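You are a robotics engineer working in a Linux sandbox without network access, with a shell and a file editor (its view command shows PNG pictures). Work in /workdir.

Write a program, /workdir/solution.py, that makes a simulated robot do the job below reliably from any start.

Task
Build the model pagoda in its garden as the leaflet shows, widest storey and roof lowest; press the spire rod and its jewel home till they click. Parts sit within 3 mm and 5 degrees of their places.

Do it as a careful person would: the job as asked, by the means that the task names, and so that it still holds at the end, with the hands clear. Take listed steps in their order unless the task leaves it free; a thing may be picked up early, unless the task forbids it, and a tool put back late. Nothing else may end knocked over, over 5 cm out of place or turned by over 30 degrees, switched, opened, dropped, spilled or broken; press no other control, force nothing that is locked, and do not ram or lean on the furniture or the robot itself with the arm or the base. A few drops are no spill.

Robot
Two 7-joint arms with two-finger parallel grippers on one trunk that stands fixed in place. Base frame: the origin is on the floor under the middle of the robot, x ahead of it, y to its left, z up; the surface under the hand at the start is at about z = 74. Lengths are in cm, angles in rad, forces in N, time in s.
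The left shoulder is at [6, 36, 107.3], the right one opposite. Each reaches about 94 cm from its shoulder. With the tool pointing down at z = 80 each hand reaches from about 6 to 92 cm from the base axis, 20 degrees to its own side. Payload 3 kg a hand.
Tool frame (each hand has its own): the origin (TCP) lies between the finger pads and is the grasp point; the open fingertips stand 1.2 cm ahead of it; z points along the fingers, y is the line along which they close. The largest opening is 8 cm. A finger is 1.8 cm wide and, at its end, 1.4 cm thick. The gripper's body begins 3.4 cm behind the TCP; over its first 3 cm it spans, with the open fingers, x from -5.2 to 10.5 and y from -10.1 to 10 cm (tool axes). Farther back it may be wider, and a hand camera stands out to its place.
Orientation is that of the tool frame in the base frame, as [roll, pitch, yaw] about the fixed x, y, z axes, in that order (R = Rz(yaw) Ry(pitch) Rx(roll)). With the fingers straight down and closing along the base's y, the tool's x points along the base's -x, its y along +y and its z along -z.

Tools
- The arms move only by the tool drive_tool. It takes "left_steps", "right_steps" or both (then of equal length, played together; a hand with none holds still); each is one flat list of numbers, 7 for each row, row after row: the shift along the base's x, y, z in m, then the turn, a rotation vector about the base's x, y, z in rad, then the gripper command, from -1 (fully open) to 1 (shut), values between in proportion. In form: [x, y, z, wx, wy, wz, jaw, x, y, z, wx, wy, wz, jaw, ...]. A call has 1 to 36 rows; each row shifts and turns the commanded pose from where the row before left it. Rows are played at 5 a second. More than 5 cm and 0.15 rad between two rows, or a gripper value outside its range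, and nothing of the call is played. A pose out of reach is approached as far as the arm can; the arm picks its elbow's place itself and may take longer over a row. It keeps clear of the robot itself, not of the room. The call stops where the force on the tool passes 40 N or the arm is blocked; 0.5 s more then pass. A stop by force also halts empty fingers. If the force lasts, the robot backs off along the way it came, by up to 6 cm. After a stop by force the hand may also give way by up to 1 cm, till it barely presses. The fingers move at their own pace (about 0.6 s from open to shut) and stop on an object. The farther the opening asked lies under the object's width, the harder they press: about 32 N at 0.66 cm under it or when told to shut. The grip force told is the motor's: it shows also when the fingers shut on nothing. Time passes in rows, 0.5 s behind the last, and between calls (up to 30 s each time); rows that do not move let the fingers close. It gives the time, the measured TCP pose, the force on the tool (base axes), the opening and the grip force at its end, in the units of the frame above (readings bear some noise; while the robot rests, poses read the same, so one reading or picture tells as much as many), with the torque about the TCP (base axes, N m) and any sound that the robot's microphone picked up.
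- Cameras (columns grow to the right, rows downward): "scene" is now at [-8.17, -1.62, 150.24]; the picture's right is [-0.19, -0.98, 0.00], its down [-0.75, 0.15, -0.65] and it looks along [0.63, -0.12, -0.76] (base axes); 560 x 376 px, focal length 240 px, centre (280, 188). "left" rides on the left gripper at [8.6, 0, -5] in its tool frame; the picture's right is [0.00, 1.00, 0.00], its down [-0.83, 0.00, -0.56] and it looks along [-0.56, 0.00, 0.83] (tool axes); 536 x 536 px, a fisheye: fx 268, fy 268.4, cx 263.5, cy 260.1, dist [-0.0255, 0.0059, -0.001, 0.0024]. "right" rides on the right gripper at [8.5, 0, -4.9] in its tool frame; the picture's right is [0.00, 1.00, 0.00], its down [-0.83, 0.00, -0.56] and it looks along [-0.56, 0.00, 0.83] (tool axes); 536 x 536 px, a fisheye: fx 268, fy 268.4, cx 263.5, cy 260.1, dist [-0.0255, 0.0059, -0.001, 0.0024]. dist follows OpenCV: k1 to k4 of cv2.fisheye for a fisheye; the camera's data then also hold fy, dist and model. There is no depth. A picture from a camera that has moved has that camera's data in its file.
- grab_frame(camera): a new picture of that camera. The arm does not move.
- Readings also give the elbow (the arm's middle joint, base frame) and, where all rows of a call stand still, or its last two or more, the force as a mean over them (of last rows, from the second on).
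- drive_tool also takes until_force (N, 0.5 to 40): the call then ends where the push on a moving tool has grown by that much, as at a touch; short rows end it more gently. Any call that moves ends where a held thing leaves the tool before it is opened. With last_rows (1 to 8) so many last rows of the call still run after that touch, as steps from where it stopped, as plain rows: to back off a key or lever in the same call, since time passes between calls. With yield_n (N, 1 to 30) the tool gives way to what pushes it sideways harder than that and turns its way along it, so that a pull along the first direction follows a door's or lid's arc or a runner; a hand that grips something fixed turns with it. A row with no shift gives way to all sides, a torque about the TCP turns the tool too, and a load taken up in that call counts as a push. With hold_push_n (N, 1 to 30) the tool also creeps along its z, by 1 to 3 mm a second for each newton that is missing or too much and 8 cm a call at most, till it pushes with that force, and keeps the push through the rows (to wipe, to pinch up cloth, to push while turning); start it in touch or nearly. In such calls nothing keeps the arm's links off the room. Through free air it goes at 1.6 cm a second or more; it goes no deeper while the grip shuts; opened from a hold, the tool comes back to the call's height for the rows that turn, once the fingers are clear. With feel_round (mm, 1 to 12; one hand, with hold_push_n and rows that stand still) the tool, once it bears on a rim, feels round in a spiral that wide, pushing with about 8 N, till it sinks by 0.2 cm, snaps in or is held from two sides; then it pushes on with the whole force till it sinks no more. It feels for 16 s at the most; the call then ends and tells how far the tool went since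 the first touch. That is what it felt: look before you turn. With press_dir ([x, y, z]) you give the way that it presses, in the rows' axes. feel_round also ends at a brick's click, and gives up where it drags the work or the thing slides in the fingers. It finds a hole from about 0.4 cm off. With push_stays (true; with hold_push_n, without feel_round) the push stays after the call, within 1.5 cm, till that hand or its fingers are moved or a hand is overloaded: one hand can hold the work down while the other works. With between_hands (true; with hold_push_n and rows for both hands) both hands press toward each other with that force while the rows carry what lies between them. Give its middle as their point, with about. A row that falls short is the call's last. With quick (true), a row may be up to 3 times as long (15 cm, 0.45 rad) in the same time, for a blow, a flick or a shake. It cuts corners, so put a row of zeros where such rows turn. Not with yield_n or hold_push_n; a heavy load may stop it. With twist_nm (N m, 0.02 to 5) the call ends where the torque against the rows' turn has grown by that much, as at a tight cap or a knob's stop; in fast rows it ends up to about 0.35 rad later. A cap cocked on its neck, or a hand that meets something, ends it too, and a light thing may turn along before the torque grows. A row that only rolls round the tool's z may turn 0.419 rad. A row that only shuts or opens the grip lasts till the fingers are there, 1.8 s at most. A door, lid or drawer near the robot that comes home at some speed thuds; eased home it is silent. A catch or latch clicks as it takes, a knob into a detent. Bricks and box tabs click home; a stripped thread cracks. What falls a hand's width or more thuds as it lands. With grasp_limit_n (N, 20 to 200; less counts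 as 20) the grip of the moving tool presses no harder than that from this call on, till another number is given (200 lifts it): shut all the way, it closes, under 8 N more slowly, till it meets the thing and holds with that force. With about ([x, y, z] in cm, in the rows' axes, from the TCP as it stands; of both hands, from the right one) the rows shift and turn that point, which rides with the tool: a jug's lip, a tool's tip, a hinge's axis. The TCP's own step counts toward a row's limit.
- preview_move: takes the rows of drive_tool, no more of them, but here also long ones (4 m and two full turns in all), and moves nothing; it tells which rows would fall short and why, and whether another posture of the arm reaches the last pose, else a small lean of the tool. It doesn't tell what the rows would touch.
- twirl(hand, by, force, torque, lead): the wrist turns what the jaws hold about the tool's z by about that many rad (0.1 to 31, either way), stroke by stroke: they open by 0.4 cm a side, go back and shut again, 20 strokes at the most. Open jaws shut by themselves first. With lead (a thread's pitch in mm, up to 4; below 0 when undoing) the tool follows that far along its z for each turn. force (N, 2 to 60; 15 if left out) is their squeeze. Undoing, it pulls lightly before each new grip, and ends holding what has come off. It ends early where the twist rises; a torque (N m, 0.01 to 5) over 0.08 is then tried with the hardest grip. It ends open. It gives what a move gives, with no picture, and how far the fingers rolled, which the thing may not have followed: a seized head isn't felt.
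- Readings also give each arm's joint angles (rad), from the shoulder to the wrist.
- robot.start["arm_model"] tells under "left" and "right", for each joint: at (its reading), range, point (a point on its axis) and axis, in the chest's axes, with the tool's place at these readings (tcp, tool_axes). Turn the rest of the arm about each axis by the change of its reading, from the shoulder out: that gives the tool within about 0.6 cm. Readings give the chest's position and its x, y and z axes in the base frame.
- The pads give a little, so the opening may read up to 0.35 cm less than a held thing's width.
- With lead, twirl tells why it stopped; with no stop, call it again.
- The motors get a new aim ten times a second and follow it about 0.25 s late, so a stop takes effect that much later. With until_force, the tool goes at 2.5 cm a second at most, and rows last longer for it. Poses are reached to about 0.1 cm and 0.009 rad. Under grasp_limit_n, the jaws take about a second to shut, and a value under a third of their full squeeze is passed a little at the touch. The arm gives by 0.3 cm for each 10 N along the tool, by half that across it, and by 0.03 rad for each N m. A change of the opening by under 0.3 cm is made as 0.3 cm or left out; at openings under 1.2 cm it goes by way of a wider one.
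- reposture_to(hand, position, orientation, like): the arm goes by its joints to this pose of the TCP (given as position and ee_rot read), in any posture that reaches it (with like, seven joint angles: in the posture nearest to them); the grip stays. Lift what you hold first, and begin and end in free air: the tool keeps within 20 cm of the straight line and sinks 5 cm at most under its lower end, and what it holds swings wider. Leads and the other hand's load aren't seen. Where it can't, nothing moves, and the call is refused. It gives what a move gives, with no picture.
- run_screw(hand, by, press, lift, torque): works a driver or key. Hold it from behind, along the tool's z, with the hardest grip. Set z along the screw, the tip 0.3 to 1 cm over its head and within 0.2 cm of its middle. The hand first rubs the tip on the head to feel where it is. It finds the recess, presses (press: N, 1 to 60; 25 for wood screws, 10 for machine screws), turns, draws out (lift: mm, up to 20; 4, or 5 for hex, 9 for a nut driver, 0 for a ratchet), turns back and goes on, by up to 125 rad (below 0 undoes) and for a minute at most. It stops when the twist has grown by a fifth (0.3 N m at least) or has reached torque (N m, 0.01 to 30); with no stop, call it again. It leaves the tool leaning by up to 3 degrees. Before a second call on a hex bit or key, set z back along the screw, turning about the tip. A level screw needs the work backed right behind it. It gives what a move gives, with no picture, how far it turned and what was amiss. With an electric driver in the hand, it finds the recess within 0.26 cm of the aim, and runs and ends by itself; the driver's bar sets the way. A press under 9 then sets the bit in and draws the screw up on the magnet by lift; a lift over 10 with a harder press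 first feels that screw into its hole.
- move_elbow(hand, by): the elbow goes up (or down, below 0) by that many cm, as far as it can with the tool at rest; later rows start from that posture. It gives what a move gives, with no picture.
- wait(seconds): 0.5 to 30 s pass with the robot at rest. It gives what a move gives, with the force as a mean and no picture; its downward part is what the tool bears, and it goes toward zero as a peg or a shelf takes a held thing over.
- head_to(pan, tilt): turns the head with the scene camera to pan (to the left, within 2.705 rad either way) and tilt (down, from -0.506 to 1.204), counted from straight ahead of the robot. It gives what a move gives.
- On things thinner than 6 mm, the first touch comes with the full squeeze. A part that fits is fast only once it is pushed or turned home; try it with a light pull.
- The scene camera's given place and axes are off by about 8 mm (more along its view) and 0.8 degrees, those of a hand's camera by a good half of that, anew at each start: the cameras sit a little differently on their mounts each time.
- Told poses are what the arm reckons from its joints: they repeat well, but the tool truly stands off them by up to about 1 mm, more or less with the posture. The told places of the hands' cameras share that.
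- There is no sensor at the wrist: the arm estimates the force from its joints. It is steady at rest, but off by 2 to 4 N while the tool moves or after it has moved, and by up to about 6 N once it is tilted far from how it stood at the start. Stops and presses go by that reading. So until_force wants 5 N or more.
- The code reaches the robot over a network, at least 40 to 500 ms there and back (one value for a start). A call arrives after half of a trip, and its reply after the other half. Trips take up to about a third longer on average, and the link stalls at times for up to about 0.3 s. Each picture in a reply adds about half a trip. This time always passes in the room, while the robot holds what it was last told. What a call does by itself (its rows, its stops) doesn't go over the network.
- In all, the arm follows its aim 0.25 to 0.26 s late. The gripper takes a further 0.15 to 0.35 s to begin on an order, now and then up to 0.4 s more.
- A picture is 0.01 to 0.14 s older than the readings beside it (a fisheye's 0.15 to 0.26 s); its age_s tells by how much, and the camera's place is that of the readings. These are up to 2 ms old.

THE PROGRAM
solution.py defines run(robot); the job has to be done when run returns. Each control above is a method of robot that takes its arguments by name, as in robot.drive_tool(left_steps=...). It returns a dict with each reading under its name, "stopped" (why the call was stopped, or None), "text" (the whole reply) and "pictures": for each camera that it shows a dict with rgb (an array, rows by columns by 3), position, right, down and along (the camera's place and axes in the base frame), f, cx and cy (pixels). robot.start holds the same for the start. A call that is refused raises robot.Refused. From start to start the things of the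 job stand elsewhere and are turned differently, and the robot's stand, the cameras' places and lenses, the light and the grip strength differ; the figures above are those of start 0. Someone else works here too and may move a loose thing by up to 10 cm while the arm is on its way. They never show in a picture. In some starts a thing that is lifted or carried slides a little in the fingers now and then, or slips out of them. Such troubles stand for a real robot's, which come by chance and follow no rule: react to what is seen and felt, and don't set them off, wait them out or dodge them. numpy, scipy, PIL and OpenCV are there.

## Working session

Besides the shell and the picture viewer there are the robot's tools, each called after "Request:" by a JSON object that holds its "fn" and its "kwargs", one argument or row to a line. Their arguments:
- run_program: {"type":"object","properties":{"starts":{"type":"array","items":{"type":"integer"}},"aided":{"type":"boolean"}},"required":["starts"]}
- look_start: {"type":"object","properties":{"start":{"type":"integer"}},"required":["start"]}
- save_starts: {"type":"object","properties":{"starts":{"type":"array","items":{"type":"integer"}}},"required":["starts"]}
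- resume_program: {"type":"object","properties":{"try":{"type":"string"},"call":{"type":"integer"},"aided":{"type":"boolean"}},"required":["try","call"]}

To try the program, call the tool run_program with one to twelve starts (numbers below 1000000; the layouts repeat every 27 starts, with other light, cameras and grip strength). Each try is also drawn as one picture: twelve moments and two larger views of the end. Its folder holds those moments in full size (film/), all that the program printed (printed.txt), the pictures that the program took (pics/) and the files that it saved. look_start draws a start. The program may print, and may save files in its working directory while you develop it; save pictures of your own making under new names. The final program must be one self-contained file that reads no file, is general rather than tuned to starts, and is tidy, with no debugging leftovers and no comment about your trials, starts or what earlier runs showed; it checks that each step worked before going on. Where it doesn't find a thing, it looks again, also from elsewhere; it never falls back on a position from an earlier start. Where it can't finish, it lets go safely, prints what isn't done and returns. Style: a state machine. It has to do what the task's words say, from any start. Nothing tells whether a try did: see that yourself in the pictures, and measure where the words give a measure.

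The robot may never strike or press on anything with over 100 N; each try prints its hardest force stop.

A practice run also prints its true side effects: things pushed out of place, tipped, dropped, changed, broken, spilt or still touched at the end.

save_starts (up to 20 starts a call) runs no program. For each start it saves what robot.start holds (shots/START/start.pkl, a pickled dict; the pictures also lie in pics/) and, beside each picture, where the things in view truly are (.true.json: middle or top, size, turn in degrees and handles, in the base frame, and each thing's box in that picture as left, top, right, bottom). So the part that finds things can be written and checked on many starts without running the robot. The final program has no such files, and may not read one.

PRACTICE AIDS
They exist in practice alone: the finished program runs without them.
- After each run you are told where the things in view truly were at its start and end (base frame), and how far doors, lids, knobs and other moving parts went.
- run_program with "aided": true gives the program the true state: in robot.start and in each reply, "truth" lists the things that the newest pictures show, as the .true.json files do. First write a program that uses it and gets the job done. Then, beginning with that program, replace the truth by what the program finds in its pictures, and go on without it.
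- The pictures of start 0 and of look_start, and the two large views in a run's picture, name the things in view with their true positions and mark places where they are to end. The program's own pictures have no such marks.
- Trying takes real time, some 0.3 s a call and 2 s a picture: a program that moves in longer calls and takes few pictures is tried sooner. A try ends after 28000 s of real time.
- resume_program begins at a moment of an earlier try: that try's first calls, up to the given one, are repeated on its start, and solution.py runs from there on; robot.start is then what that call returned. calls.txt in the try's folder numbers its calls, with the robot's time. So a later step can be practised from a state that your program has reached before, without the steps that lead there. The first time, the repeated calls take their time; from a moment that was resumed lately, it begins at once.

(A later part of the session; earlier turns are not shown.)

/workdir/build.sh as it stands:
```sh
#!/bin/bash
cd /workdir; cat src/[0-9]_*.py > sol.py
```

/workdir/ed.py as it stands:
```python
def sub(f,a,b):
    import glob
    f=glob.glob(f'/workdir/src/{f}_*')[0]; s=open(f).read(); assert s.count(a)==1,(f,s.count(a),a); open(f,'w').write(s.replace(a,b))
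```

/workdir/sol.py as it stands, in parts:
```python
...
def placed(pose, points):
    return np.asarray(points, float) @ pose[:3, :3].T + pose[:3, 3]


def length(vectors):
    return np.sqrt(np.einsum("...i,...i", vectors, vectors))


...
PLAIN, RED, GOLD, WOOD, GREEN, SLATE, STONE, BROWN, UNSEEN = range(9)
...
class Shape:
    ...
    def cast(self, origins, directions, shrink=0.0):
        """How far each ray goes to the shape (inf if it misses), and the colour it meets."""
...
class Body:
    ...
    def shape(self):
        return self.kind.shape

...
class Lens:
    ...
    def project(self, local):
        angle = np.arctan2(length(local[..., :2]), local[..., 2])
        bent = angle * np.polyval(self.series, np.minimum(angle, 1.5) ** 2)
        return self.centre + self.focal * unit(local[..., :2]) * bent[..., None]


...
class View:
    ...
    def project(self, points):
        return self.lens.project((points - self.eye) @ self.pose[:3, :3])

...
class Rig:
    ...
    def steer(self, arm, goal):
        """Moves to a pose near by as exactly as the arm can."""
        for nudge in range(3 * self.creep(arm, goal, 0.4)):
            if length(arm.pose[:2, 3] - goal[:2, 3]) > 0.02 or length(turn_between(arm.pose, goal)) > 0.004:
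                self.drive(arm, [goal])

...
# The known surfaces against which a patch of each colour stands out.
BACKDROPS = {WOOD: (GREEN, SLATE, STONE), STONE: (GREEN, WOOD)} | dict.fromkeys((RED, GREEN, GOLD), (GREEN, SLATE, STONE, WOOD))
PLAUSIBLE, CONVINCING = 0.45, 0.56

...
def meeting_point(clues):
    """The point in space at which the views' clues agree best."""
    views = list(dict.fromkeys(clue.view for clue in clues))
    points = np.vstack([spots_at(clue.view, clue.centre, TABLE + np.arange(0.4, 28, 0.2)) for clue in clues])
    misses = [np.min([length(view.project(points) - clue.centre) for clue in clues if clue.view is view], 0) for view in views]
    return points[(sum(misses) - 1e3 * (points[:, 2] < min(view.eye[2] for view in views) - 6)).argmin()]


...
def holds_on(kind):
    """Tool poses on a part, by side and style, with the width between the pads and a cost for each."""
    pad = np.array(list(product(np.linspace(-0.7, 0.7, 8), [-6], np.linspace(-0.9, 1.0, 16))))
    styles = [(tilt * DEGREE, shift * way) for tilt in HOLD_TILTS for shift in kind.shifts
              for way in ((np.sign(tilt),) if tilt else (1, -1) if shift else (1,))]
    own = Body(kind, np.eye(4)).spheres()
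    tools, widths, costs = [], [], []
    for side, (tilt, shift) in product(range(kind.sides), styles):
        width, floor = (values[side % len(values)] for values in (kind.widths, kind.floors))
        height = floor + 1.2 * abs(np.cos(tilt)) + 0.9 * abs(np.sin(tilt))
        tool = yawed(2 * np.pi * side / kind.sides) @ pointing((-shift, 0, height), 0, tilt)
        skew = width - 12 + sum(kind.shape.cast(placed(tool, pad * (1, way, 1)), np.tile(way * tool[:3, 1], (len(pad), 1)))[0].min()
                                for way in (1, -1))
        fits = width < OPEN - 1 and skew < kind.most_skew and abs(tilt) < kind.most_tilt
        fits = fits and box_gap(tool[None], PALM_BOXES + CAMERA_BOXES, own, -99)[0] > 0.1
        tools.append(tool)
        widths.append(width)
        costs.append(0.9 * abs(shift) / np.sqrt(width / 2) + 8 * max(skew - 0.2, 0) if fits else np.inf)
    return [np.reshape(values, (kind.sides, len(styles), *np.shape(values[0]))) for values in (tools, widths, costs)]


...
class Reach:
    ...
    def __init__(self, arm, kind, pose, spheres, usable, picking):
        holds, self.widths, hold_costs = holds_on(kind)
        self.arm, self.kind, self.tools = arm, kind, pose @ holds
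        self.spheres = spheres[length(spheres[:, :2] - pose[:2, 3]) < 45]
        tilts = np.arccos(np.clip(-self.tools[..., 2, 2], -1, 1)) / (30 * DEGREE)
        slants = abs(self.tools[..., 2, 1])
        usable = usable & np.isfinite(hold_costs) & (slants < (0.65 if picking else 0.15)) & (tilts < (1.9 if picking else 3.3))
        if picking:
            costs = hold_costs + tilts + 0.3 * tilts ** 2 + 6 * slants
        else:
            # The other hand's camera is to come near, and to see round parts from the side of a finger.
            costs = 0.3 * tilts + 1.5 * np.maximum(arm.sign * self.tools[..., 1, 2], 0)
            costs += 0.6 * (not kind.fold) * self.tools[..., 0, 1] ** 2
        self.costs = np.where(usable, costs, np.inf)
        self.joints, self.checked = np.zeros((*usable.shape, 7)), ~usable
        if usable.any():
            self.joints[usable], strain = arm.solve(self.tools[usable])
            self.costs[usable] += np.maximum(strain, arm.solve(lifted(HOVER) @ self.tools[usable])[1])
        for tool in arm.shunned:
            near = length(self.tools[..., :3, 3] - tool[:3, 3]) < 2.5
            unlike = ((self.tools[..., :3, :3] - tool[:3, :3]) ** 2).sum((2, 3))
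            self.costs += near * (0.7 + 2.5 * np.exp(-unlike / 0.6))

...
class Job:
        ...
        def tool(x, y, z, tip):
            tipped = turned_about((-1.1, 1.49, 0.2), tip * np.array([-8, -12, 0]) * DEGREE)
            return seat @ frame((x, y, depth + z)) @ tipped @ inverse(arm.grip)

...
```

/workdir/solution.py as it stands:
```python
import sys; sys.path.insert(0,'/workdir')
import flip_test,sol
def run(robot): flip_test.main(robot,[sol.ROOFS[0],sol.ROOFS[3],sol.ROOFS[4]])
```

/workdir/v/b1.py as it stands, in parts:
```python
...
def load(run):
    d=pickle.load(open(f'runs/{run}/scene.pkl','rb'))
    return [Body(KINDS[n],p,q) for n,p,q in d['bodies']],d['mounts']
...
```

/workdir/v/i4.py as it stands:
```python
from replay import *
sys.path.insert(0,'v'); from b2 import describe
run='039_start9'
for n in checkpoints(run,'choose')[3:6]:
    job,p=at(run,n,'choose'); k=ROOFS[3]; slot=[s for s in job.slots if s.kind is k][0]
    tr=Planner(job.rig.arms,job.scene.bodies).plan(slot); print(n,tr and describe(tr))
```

```bash
cd /workdir && cat src/3_vision.py
```

```text
# ---------------------------------------------------------------- pictures

# log(R/G) and log(B/G) of each colour, against the table's
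TINTS = [(PLAIN, 0, 0), (SLATE, -0.07, 0.12), (WOOD, 0.15, -0.28), (BROWN, 0.28, -0.2), (RED, 0.55, -0.12),
         (RED, 1.0, -0.25), (GREEN, -0.24, -0.32), (GREEN, -0.42, -0.3), (GOLD, 0.2, -0.7), (GOLD, 0.3, -1.2)]


def tint_table():
    tints = np.array(TINTS)
    steps = (np.arange(256) - 128) / 64
    grid = np.stack(np.meshgrid(steps, steps, indexing="ij"), -1)
    return tints[length(grid[:, :, None] - tints[:, 1:]).argmin(2), 0].astype(np.uint8)


def likeness_table():
    """How much a pixel's colour (column) speaks for a surface's colour (row)."""
    table = np.full((9, 9), -0.4, np.float32)
    table[:, PLAIN], table[:, STONE], table[:, UNSEEN] = -1, -0.7, 0
    for one, other, likeness in [(STONE, SLATE, 0), (WOOD, BROWN, 0.5), (WOOD, GOLD, 0.2), (GOLD, BROWN, 0.1),
                                 (RED, BROWN, 0.3)]:
        table[one, other] = table[other, one] = likeness
    np.fill_diagonal(table, 1)
    table[UNSEEN] = 0
    return table


TINT_TABLE, LIKENESS = tint_table(), likeness_table()


class Lens:
    """A fisheye's mapping between directions and pixels."""

    def __init__(self, picture):
        self.focal = np.array([picture["f"], picture["fy"]])
        self.centre = np.array([picture["cx"], picture["cy"]])
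        self.series = np.r_[np.ravel(picture["dist"])[::-1], 1]
        self.size = np.array(picture["rgb"].shape[1::-1])
        flat = (np.stack(np.meshgrid(*map(np.arange, self.size)), -1) - self.centre) / self.focal
        bent = angle = length(flat)
        for _ in range(5):
            angle = bent / np.polyval(self.series, angle ** 2)
        self.rays = np.dstack([unit(flat) * np.sin(angle)[..., None], np.cos(angle)]).astype(np.float32)
        self.lit = bent < 1.06
        self.lit[[0, -1]] = self.lit[:, [0, -1]] = False

    def project(self, local):
        angle = np.arctan2(length(local[..., :2]), local[..., 2])
        bent = angle * np.polyval(self.series, np.minimum(angle, 1.5) ** 2)
        return self.centre + self.focal * unit(local[..., :2]) * bent[..., None]


def blocked(eye, points, bodies):
    """Which of the points one of the bodies hides from this eye."""
    reach, sight = length(points - eye), unit(points - eye)
    hidden = np.zeros(len(points), bool)
    for body in bodies:
        middle = body.middle - eye
        nearest = np.clip(sight @ middle, 0, reach)
        near = ~hidden & (length(sight * nearest[:, None] - middle) < body.shape.radius)
        if near.any():
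            origin = (eye - body.pose[:3, 3]) @ body.pose[:3, :3]
            hidden[near] = body.shape.cast(origin, sight[near] @ body.pose[:3, :3], 0.03)[0] < reach[near]
    return hidden


class View:
    """One picture of a hand camera, and where that camera stood."""

    def __init__(self, picture, arm, hands):
        self.arm, self.lens, self.hands = arm, arm.lens, hands
        axes = np.transpose([picture[axis] for axis in ("right", "down", "along")])
        self.told = frame(picture["position"], Rotation.from_matrix(axes).as_rotvec())
        self.drift = np.zeros(6)
        self.pose = self.told @ arm.mount
        self.image = cv2.GaussianBlur(np.ascontiguousarray(picture["rgb"]), (0, 0), 0.6)

    @property
    def eye(self):
        return self.pose[:3, 3]

    def smoothed(self):
        return cv2.GaussianBlur(self.image.astype(np.float32), (0, 0), 0.8) + 4

    @cached_property
    def labels(self):
        """Each pixel's colour class."""
        smooth = self.smoothed()
        rays = self.lens.rays[::6, ::6].reshape(-1, 3) @ self.pose[:3, :3].T
        spots = self.eye + rays * ((self.eye[2] - TABLE) / np.maximum(-rays[:, 2], 1e-3))[:, None]
        colours = smooth[::6, ::6].reshape(-1, 3)
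        table = in_work_area(spots) & self.lens.lit[::6, ::6].ravel() & (colours.max(1) < 252)
        colours = colours[table] if table.sum() > 200 else colours
        tints = np.log(colours[:, ::2] / colours[:, 1:2])
        pale = (abs(tints) < 0.25).all(1) & (colours[:, 1] >= np.percentile(colours[:, 1], 40))
        white = np.median(tints[pale], 0) if pale.any() else 0
        tint = np.log(smooth[..., ::2] / smooth[..., 1:2]) - white
        index = np.clip(tint * 64 + 128.5, 0, 255).astype(np.uint8)
        labels = TINT_TABLE[index[..., 0], index[..., 1]]
        light = np.where(labels == GREEN, np.percentile(colours[:, 1], 80), smooth[..., 1])
        around = cv2.morphologyEx(light[::4, ::4], cv2.MORPH_CLOSE, np.ones((19, 19)))
        dark = light < 0.86 * cv2.resize(around, light.shape[::-1])
        labels[(labels == PLAIN) & dark] = STONE
        labels[smooth.min(2) > 215] = PLAIN
        labels[~self.lens.lit] = UNSEEN
        return labels

    @cached_property
    def ridges(self):
        """For each of eight directions, how clearly each pixel lies on an edge across it."""
        smooth = self.smoothed()
        slopes = np.stack([cv2.Sobel(smooth, -1, *order) / 8 for order in ((1, 0), (0, 1))], -1)
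        slopes = np.take_along_axis(slopes, length(slopes).argmax(2)[..., None, None], 2)[:, :, 0]
        slopes *= 255 / (length(slopes) + 0.025 * smooth[..., 1] + 1)[..., None]
        return np.array([np.uint8(abs(slopes @ np.float32(way[:2]))) for way in circle(1, 0)[:8]])

    def project(self, points):
        return self.lens.project((points - self.eye) @ self.pose[:3, :3])

    def index(self, pixels):
        """Rows and columns of these pixels, kept within the picture."""
        pixels = np.clip(pixels + 0.5, 0, self.lens.size - 1).astype(int)
        return pixels[..., 1], pixels[..., 0]

    def hidden(self, points, bodies):
        """Which of the points lie behind one of the bodies or a hand, or out of the picture."""
        return ~self.lens.lit[self.index(self.project(points))] | blocked(self.eye, points, [*self.hands, *bodies])

    def outline(self, body, others):
        """The body's visible edge points, their pixels, and the edges' normals in the picture."""
        points, tangents = body.shape.outline(placed(inverse(body.pose), self.eye))
        points = placed(body.pose, points)
        pixels = self.project(points)
        along = self.project(points + 0.01 * tangents @ body.pose[:3, :3].T) - pixels
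        shown = length(along) * length(points - self.eye) > 0.003 * self.lens.focal[0]
        shown &= ~self.hidden(points, [body] + [other for other in others if other is not body])
        return points[shown], pixels[shown], unit(along[shown])[:, ::-1] * (-1, 1)

    def render(self, body, step):
        """The pixels, every step, that the body covers; its surface points and colours there."""
        pixels = self.project(placed(body.pose, body.shape.skin[::3]))
        low = np.clip(pixels.min(0) - 6, 0, self.lens.size).astype(int) // step * step
        high = np.clip(pixels.max(0) + 7, 0, self.lens.size).astype(int)
        pixels = np.mgrid[low[0]:high[0]:step, low[1]:high[1]:step].reshape(2, -1).T
        rays = self.lens.rays[pixels[:, 1], pixels[:, 0]] @ self.pose[:3, :3].T
        depth, colours = body.shape.cast(placed(inverse(body.pose), self.eye), rays @ body.pose[:3, :3])
        hit = np.isfinite(depth)
        return pixels[hit], self.eye + rays[hit] * depth[hit, None], colours[hit]

    def face(self, body, others):
        """Some hundred pixels of the body's visible surface, their colours, and their spacing."""
        size = body.shape.radius * self.lens.focal[0] / length(body.middle - self.eye)
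        step = max(1, int(size / 11))
        pixels, points, colours = self.render(body, step)
        shown = ~self.hidden(points, [other for other in others if other is not body])
        return pixels[shown], colours[shown], step

    def probe(self, pixels, normals, reach):
        """The offset of the likeliest edge along each normal, and its contrast."""
        steps = np.arange(-reach - 1, reach + 1.01, 0.25)
        line = pixels[:, None] + steps[:, None] * normals[:, None]
        beside = normals[:, None, ::-1] * (-1, 1)
        profile = sum(cv2.remap(self.image, np.float32(line + k * beside), None, cv2.INTER_CUBIC).astype(np.float32)
                      for k in (-1, 0, 1)) / 3
        slope = cv2.blur(length(profile[:, 4:] - profile[:, :-4]), (3, 1))
        before, here, after, steps = slope[:, :-2], slope[:, 1:-1], slope[:, 2:], steps[3:-3]
        merit = np.sqrt(here) * ((here >= before) & (here > after) & (here > 2.5)) * np.exp(-1.4 * (steps / reach) ** 2)
        best = np.arange(len(pixels)), merit.argmax(1)
        bend = np.minimum(before[best] - 2 * here[best] + after[best], -1e-6)
        offset = steps[best[1]] + np.clip((before[best] - after[best]) / bend, -1, 1) / 8
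        return offset, here[best] * (merit[best] > 0)


def in_work_area(points):
    return ((points[..., :2] > WORK_AREA[0]) & (points[..., :2] < WORK_AREA[1])).all(-1)


# ---------------------------------------------------------------- finding and measuring

@dataclass
class Freedom:
    """Bodies that may move as one, by about these amounts along and about a pose's axes."""
    bodies: list
    anchor: np.ndarray
    sigma: tuple


def resting(body, slack=1.0):
    return Freedom([body], frame(body.middle), (slack, slack, 0.03, 0.006, 0.006, 0.3))


def fit(freedoms, views, others, reaches, calibrate=None):
    """Moves the bodies until their edges lie on those in the pictures.

    Every view but the first may drift a little. With calibrate, an arm, its camera mount is fitted too.
    """
    starts = {body: body.pose for freedom in freedoms for body in freedom.bodies}
    others = list(dict.fromkeys([*others, *starts]))
    sigma = [freedom.sigma for freedom in freedoms] + [(0.1,) * 3 + (0.0015,) * 3] * len(views)
    sigma = np.array(sigma + [(1, 1, 1, 0.02, 0.02, 0.02) if calibrate else (1e-6,) * 6])
    sigma[len(freedoms)] *= 1 if calibrate else 1e-3
    state = np.zeros_like(sigma)
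    if calibrate:
        state[len(freedoms):-1] = [view.drift for view in views]
    mount = calibrate.mount if calibrate else None

    def apply():
        for body, start in starts.items():
            body.pose = start
        for freedom, twist in zip(freedoms, state):
            move = freedom.anchor @ frame(twist[:3], twist[3:]) @ inverse(freedom.anchor)
            for body in freedom.bodies:
                body.pose = move @ body.pose
        if calibrate:
            calibrate.mount = mount @ frame(state[-1, :3], state[-1, 3:])
        for view, twist in zip(views, state[len(freedoms):]):
            view.pose = view.told @ view.arm.mount @ frame(twist[:3], twist[3:])

    def levers(points, slopes, origin, axes):
        return np.c_[slopes @ axes, np.cross(points - origin, slopes) @ axes]

    apply()
    for reach in reaches:
        rows, offsets, contrasts = [], [], []
        for body, (v, view) in product(starts, enumerate(views)):
            points, pixels, normals = view.outline(body, others)
            if not len(points):
                continue
            nudged = view.project(points[:, None] + 0.01 * np.eye(3)) - pixels[:, None]
            slopes = np.einsum("nij,nj->ni", nudged, normals) / 0.01
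            row = np.zeros((len(points), *state.shape))
            for f, freedom in enumerate(freedoms):
                if body in freedom.bodies:
                    row[:, f] = levers(points, slopes, placed(freedom.anchor, state[f, :3]), freedom.anchor[:3, :3])
            row[:, -1] = row[:, len(freedoms) + v] = -levers(points, slopes, view.eye, view.pose[:3, :3])
            rows.append(row.reshape(len(points), -1) * sigma.ravel())
            for collected, values in zip((offsets, contrasts), view.probe(pixels, normals, reach)):
                collected.append(values)
        if not rows:
            return
        rows, offsets, contrasts = np.vstack(rows), np.concatenate(offsets), np.concatenate(contrasts)
        change = np.zeros(state.size)
        for _ in range(6):
            miss = (offsets - rows @ change) / (0.25 * reach)
            weighted = rows.T * (4 * np.minimum(contrasts / 14, 1) / (1 + miss ** 2) ** 2)
            change = np.linalg.solve(weighted @ rows + np.eye(state.size), weighted @ offsets - (state / sigma).ravel())
        state += change.reshape(state.shape) * sigma
        apply()


def evidence(bodies, views, others):
    """How well the pictures bear out the bodies' edges (0 to 1) and their colours (-1 to 1)."""
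    support, likeness = [[0]], [[0]]
    for body, view in product(bodies, views):
        _, pixels, normals = view.outline(body, others)
        if len(pixels) >= 8:
            offset, contrast = view.probe(pixels, normals, 2)
            support.append(np.minimum(contrast / 9, 1) * np.exp(-(offset / 0.8) ** 2))
            pixels, colours, _ = view.face(body, others)
            likeness.append(LIKENESS[colours, view.labels[view.index(pixels)]])
    return np.concatenate(support).mean(), np.concatenate(likeness).mean()


def agreement(body, views, others):
    support, likeness = evidence([body], views, others)
    return support * np.clip((1 + likeness) / 1.4, 0, 1)


def search(kind, poses, shifts, views, others):
    """For each pose, the shift at which the kind best matches the pictures; the best matches first."""
    matches = []
    for pose in poses:
        body = Body(kind, pose)
        score = np.zeros(len(shifts))
        for view in views:
            strides = np.array([1, view.lens.size[0]])
            slide = (view.project(body.middle + shifts) - view.project(body.middle)).round().astype(int) @ strides
            pixels, colours, _ = view.face(body, others)
            thin = slice(None, None, 1 + len(pixels) // 150)
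            if len(pixels):
                seen = view.labels.take(slide[:, None] + pixels[thin] @ strides, mode="clip")
                score += 0.5 * LIKENESS.take(seen + len(LIKENESS) * colours[thin]).mean(1)
            _, pixels, normals = view.outline(body, others)
            thin = slice(None, None, 1 + len(pixels) // 100)
            if len(pixels):
                ways = (np.arctan2(normals[:, 1], normals[:, 0]) * 8 / np.pi).round().astype(int) % 8
                places = ways * view.labels.size + pixels.round().astype(int) @ strides
                score += view.ridges.take(slide[:, None] + places[thin], mode="clip").mean(1) / 255
        body.pose, body.quality = frame(shifts[score.argmax()]) @ pose, score.max()
        matches.append(body)
    return sorted(matches, key=lambda match: -match.quality)


def best_fit(matches, views, others, freedom=resting):
    """Fits each of the matches; gives the one that the pictures bear out best."""
    for body in matches:
        fit([freedom(body)], views, others, (4, 3, 2, 1.5))
        body.quality = agreement(body, views, others)
    return max(matches, key=lambda match: match.quality, default=None)


def grid(axes, reach, step):
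    """Shifts within reach along two axes."""
    steps = np.arange(-round(reach / step), round(reach / step) + 1) * step
    return np.array(list(product(steps, steps))) @ axes
```

```bash
cd /workdir && export PYTHONPATH=$PYTHONPATH:. && python3 - <<'EOF'
from ed import sub
sub(4,"for nudge in range(","for _ in range(")
sub(5,'''BACKDROPS = {WOOD: (GREEN, SLATE, STONE), STONE: (GREEN, WOOD)} | dict.fromkeys((RED, GREEN, GOLD), (GREEN, SLATE, STONE, WOOD))
''','''BACKDROPS = {WOOD: (GREEN, SLATE, STONE), STONE: (GREEN, WOOD),
             **dict.fromkeys((RED, GREEN, GOLD), (GREEN, SLATE, STONE, WOOD))}
''')
sub(5,'''    misses = [np.min([length(view.project(points) - clue.centre) for clue in clues if clue.view is view], 0) for view in views]
''','''    misses = [np.min([length(view.project(points) - clue.centre) for clue in clues if clue.view is view], 0)
              for view in views]
''')
sub(6,'''        skew = width - 12 + sum(kind.shape.cast(placed(tool, pad * (1, way, 1)), np.tile(way * tool[:3, 1], (len(pad), 1)))[0].min()
                                for way in (1, -1))
''','''        gaps = [kind.shape.cast(placed(tool, pad * (1, way, 1)), np.tile(way * tool[:3, 1], (len(pad), 1)))[0].min()
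                for way in (1, -1)]
        skew = width - 12 + sum(gaps)
''')
sub(6,'''        usable = usable & np.isfinite(hold_costs) & (slants < (0.65 if picking else 0.15)) & (tilts < (1.9 if picking else 3.3))
''','''        most_slant, most_tilt = (0.65, 1.9) if picking else (0.15, 3.3)
        usable = usable & np.isfinite(hold_costs) & (slants < most_slant) & (tilts < most_tilt)
''')
EOF
./build.sh; python3 v/i4.py; awk 'length>120{c++} END{print c}' sol.py; cp sol.py solution.py; cp -r src src_040
```

```text
156 VIA narrow roof l c0.0 w3.4 t0/0 [77. 25.]>[77. 25.]
175 VIA narrow roof l c0.0 w3.4 t0/0 [77. 26.]>[77. 26.]
194 VIA narrow roof l c0.0 w3.4 t1/1 [77. 26.]>[77. 26.]
11
```

Request:
{"fn": "run_program", "kwargs": {
  "starts": [66,67]
}}

```text
start 66: the program ran to its end; ended at 1363 s after 726 calls; force stops 0; side effects: none; picture: runs/040_start66/film.png
truly, at the start (base frame, cm): widest pagoda storey middle [41.3, 0.8, 75.1], turned 57.0 degrees; widest pagoda roof middle [47.5, -60.8, 75.4], turned 26.0 degrees; wide pagoda storey middle [54.1, 24.7, 75.1], turned 68.0 degrees; wide pagoda roof middle [72.3, -41.3, 75.4], turned -98.0 degrees; middling pagoda storey middle [41.8, -21.9, 75.1], turned -119.0 degrees; middling pagoda roof middle [47.5, -43.9, 75.4], turned -120.0 degrees; narrow pagoda storey middle [83.3, 23.1, 75.1], turned -85.0 degrees; narrow pagoda roof middle [72.4, -58.4, 75.4], turned 114.0 degrees; narrowest pagoda storey middle [82.8, 12.2, 75.1], turned 51.0 degrees; narrowest pagoda roof middle [77.1, -28.3, 76.0], turned 172.0 degrees; model lantern middle [82.4, -6.0, 76.3], turned -124.0 degrees; model lantern middle [81.9, 0.8, 76.3], turned 84.0 degrees; model tree middle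 [43.2, 20.7, 78.1], turned -131.0 degrees; model stair middle [75.8, -13.6, 75.0], turned -12.0 degrees; spire dome middle [83.3, -12.1, 74.6], turned -126.0 degrees; ring stack middle [59.7, 2.6, 75.7], turned 23.0 degrees
truly, at the end (base frame, cm): widest pagoda roof middle [62.4, -19.9, 79.5], turned 180.0 degrees; wide pagoda storey middle [62.4, -19.9, 81.0], turned 180.0 degrees; wide pagoda roof middle [62.4, -19.9, 82.8], turned 0.0 degrees; middling pagoda storey middle [62.4, -19.9, 84.3], turned 90.0 degrees; middling pagoda roof middle [62.4, -20.0, 86.1], turned 180.0 degrees; narrow pagoda storey middle [62.4, -19.9, 87.6], turned 0.0 degrees; narrow pagoda roof middle [62.4, -19.9, 89.4], turned 180.0 degrees; narrowest pagoda storey middle [62.4, -19.9, 90.9], turned 0.0 degrees; narrowest pagoda roof middle [62.4, -19.9, 93.3], turned 90.0 degrees; model lantern middle [54.5, -24.4, 77.1], turned 90.0 degrees; model lantern middle [54.5, -15.4, 77.1], turned 90.0 degrees; model tree middle [64.2, -11.5, 78.8], turned -179.0 degrees; model stair middle [56.9, -19.9, 75.6], turned -90.0 degrees; ring stack middle [62.4, -19.9, 98.2], turned -113.0 degrees

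start 67: the program ran to its end; ended at 1510 s after 737 calls; force stops 0; side effects: none; picture: runs/040_start67/film.png
truly, at the start (base frame, cm): widest pagoda storey middle [34.1, 8.0, 75.1], turned 56.0 degrees; widest pagoda roof middle [44.1, -55.1, 75.4], turned -125.0 degrees; wide pagoda storey middle [50.0, 6.4, 75.1], turned 131.0 degrees; wide pagoda roof middle [66.1, -36.5, 75.4], turned -52.0 degrees; middling pagoda storey middle [88.2, 7.3, 75.1], turned 146.0 degrees; middling pagoda roof middle [40.3, -29.2, 75.4], turned 52.0 degrees; narrow pagoda storey middle [80.3, -12.8, 75.1], turned 6.0 degrees; narrow pagoda roof middle [65.3, -58.1, 75.4], turned -28.0 degrees; narrowest pagoda storey middle [69.0, 29.8, 75.1], turned -133.0 degrees; narrowest pagoda roof middle [75.6, -22.4, 76.0], turned -91.0 degrees; model lantern middle [62.3, 3.6, 76.3], turned -86.0 degrees; model lantern middle [71.8, -5.3, 76.3], turned -156.0 degrees; model tree middle [61.1, 19.7, 78.1], turned -177.0 degrees; model stair middle [62.4, 9.0, 75.0], turned 128.0 degrees; spire dome middle [47.0, -10.6, 74.6], turned -36.0 degrees; ring stack middle [66.9, 10.0, 75.7], turned -155.0 degrees
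truly, at the end (base frame, cm): widest pagoda roof middle [62.4, -14.9, 79.5], turned -90.0 degrees; wide pagoda storey middle [62.4, -14.9, 81.0], turned -180.0 degrees; wide pagoda roof middle [62.4, -14.9, 82.8], turned 0.0 degrees; middling pagoda storey middle [62.4, -14.8, 84.3], turned -179.0 degrees; middling pagoda roof middle [62.4, -14.8, 86.1], turned 91.0 degrees; narrow pagoda storey middle [62.4, -14.8, 87.6], turned 91.0 degrees; narrow pagoda roof middle [62.4, -14.8, 89.4], turned 1.0 degrees; narrowest pagoda storey middle [62.4, -14.8, 90.9], turned -89.0 degrees; narrowest pagoda roof middle [62.4, -14.8, 93.3], turned -89.0 degrees; model lantern middle [54.6, -19.5, 77.1], turned -90.0 degrees; model lantern middle [54.6, -10.5, 77.1], turned -180.0 degrees; model tree middle [64.3, -6.6, 78.8], turned -180.0 degrees; model stair middle [56.9, -14.9, 75.6], turned -90.0 degrees; ring stack middle [62.4, -14.8, 98.2], turned 113.0 degrees; spire jewel middle [62.4, -14.8, 101.3], turned -60.0 degrees
```

```bash
cd /workdir; cmp sol.py solution.py && echo same; ls runs/040_start66/film; cat runs/040_start6?/printed.txt; python3 - <<'EOF'
import cv2,glob,numpy as np
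ims=[]
for s in 66,67:
    im=cv2.imread(f'/workdir/runs/040_start{s}/film.png'); print(im.shape); ims.append(im[600:,:640])
cv2.imwrite('/workdir/v/a.png',np.hstack(ims))
EOF
```

```text
same
00_0s.png
01_44s.png
02_82s.png
03_149s.png
04_223s.png
05_315s.png
06_489s.png
07_678s.png
08_884s.png
09_1038s.png
10_1218s.png
11_1363s.png
(1000, 1280, 3)
(1000, 1280, 3)
```

View /workdir/v/a.png

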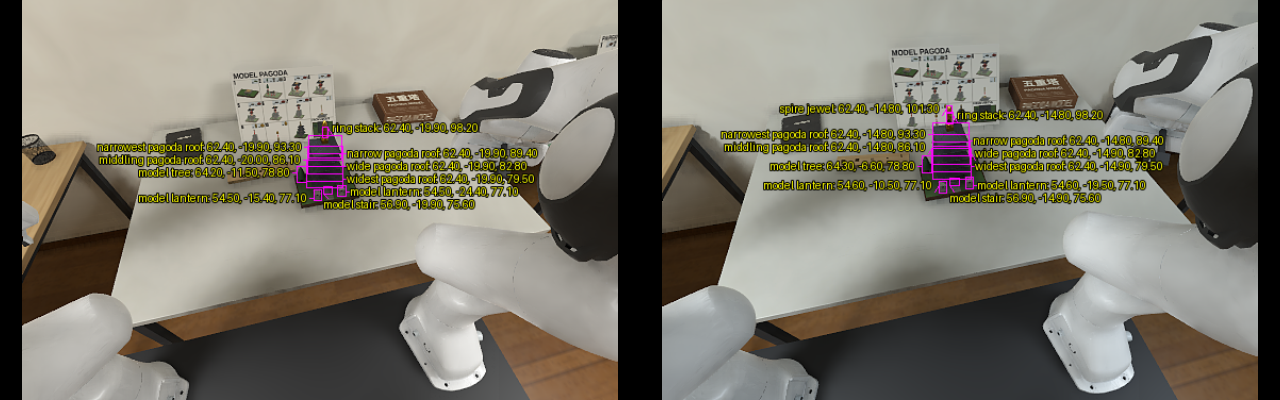

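```bash
cd /workdir && tail -5 runs/040_start66/calls.txt | cut -c1-250; grep -c -i "snap\|click" runs/040_start66/calls.txt; ls runs/040_start66; ls runs/040_start66/pics | tail -24 | tr '\n' ' '; ls runs/040_start66/pics | wc -l; cat $(ls runs/040_start66/pics/*.json | tail -1) | head -c 600; df -h /workdir | tail -1
```

```text
722 1344.8 s drive_tool
723 1344.8 s grab_frame
724 1356.0 s preview_move
725 1361.0 s drive_tool
726 1362.7 s reposture_to
0
calls.txt
film
film.png
pics
printed.txt
solution.py
726_left.json 726_left.png 732_right.json 732_right.png 743_right.json 743_right.png 744_left.json 744_left.png 749_right.json 749_right.png 750_left.json 750_left.png 762_right.json 762_right.png 763_left.json 763_left.png 770_left.json 770_left.png 773_left.json 773_left.png 776_left.json 776_left.png 779_left.json 779_left.png 310
{"position": [44.96, -28.21, 98.31], "right": [-0.5651, 0.825, -0.0003], "down": [0.6795, 0.4657, 0.5669], "along": [0.4678, 0.3201, -0.8238], "f": 268.0, "cx": 263.5, "cy": 260.1, "fy": 268.4, "dist": [-0.0255, 0.0059, -0.001, 0.0024], "model": "fisheye", "age_s": 0.222}/dev/vda        252G   12G   70G  14% /
```

```bash
cd /workdir && cat > endcheck.py <<'EOF'
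"""dev only: run[:y] ... -> v/a.png, the spire in the try's last pictures that show it"""
import sys,glob,json,pickle,cv2,numpy as np
G=pickle.load(open('garden27.pkl','rb')); tiles=[]
for a in sys.argv[1:]:
    run,*xy=a.split(':'); s=int(run.split('start')[1]); g=G[s%27][:2,3]
    P=np.array([*(map(float,xy[0].split(',')) if xy else (round(g[0]/5)*5+2.4,round(g[1]/5)*5)),97.5]); got=[]
    for f in sorted(glob.glob(f'runs/{run}/pics/*t.json'),key=lambda f:-int(f.split('/')[-1].split('_')[0]))[:14]:
        c=json.load(open(f)); d=P-c['position']; l=np.array([d@c['right'],d@c['down'],d@c['along']]); r=np.linalg.norm(d)
        ang=np.arctan2(np.hypot(*l[:2]),l[2])
        if ang<0.8 and 14<r<40 and abs(d[2])/r<0.75:
            px=np.array([c['cx'],c['cy']])+c['f']*ang*l[:2]/np.hypot(*l[:2]); im=cv2.imread(f[:-4]+'png'); h=6.5*268/r
            up=np.array([c['right'][2],c['down'][2]]); up/=np.linalg.norm(up); k=2*h/260
            A=np.array([[-up[1]*k,-up[0]*k,0],[up[0]*k,-up[1]*k,0]]); A[:,2]=px-A[:,:2]@[70,130]
            t=cv2.warpAffine(im,A,(140,260),flags=cv2.INTER_CUBIC|cv2.WARP_INVERSE_MAP)
            cv2.putText(t,f"{s} #{f.split('/')[-1].split('_')[0]}",(2,12),0,0.42,(0,0,255),1); got.append(t)
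    tiles+=(got+[np.zeros((260,140,3),np.uint8)])[:1]
tiles+=[np.zeros((260,140,3),np.uint8)]*(-len(tiles)%6 if len(tiles)>6 else 0)
cv2.imwrite('v/a.png',np.vstack([np.hstack(tiles[i:i+6]) for i in range(0,len(tiles),6)]))
EOF
python3 endcheck.py 040_start66 040_start67
```

```text
(no output)
```

View /workdir/v/a.png

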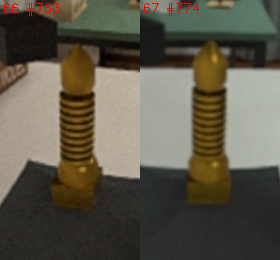

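```bash
cd /workdir && printf "import sys; sys.path.insert(0,'/workdir')\nimport devrun\ndef run(robot): devrun.main(robot)\n" > solution.py
```

```text
(no output)
```

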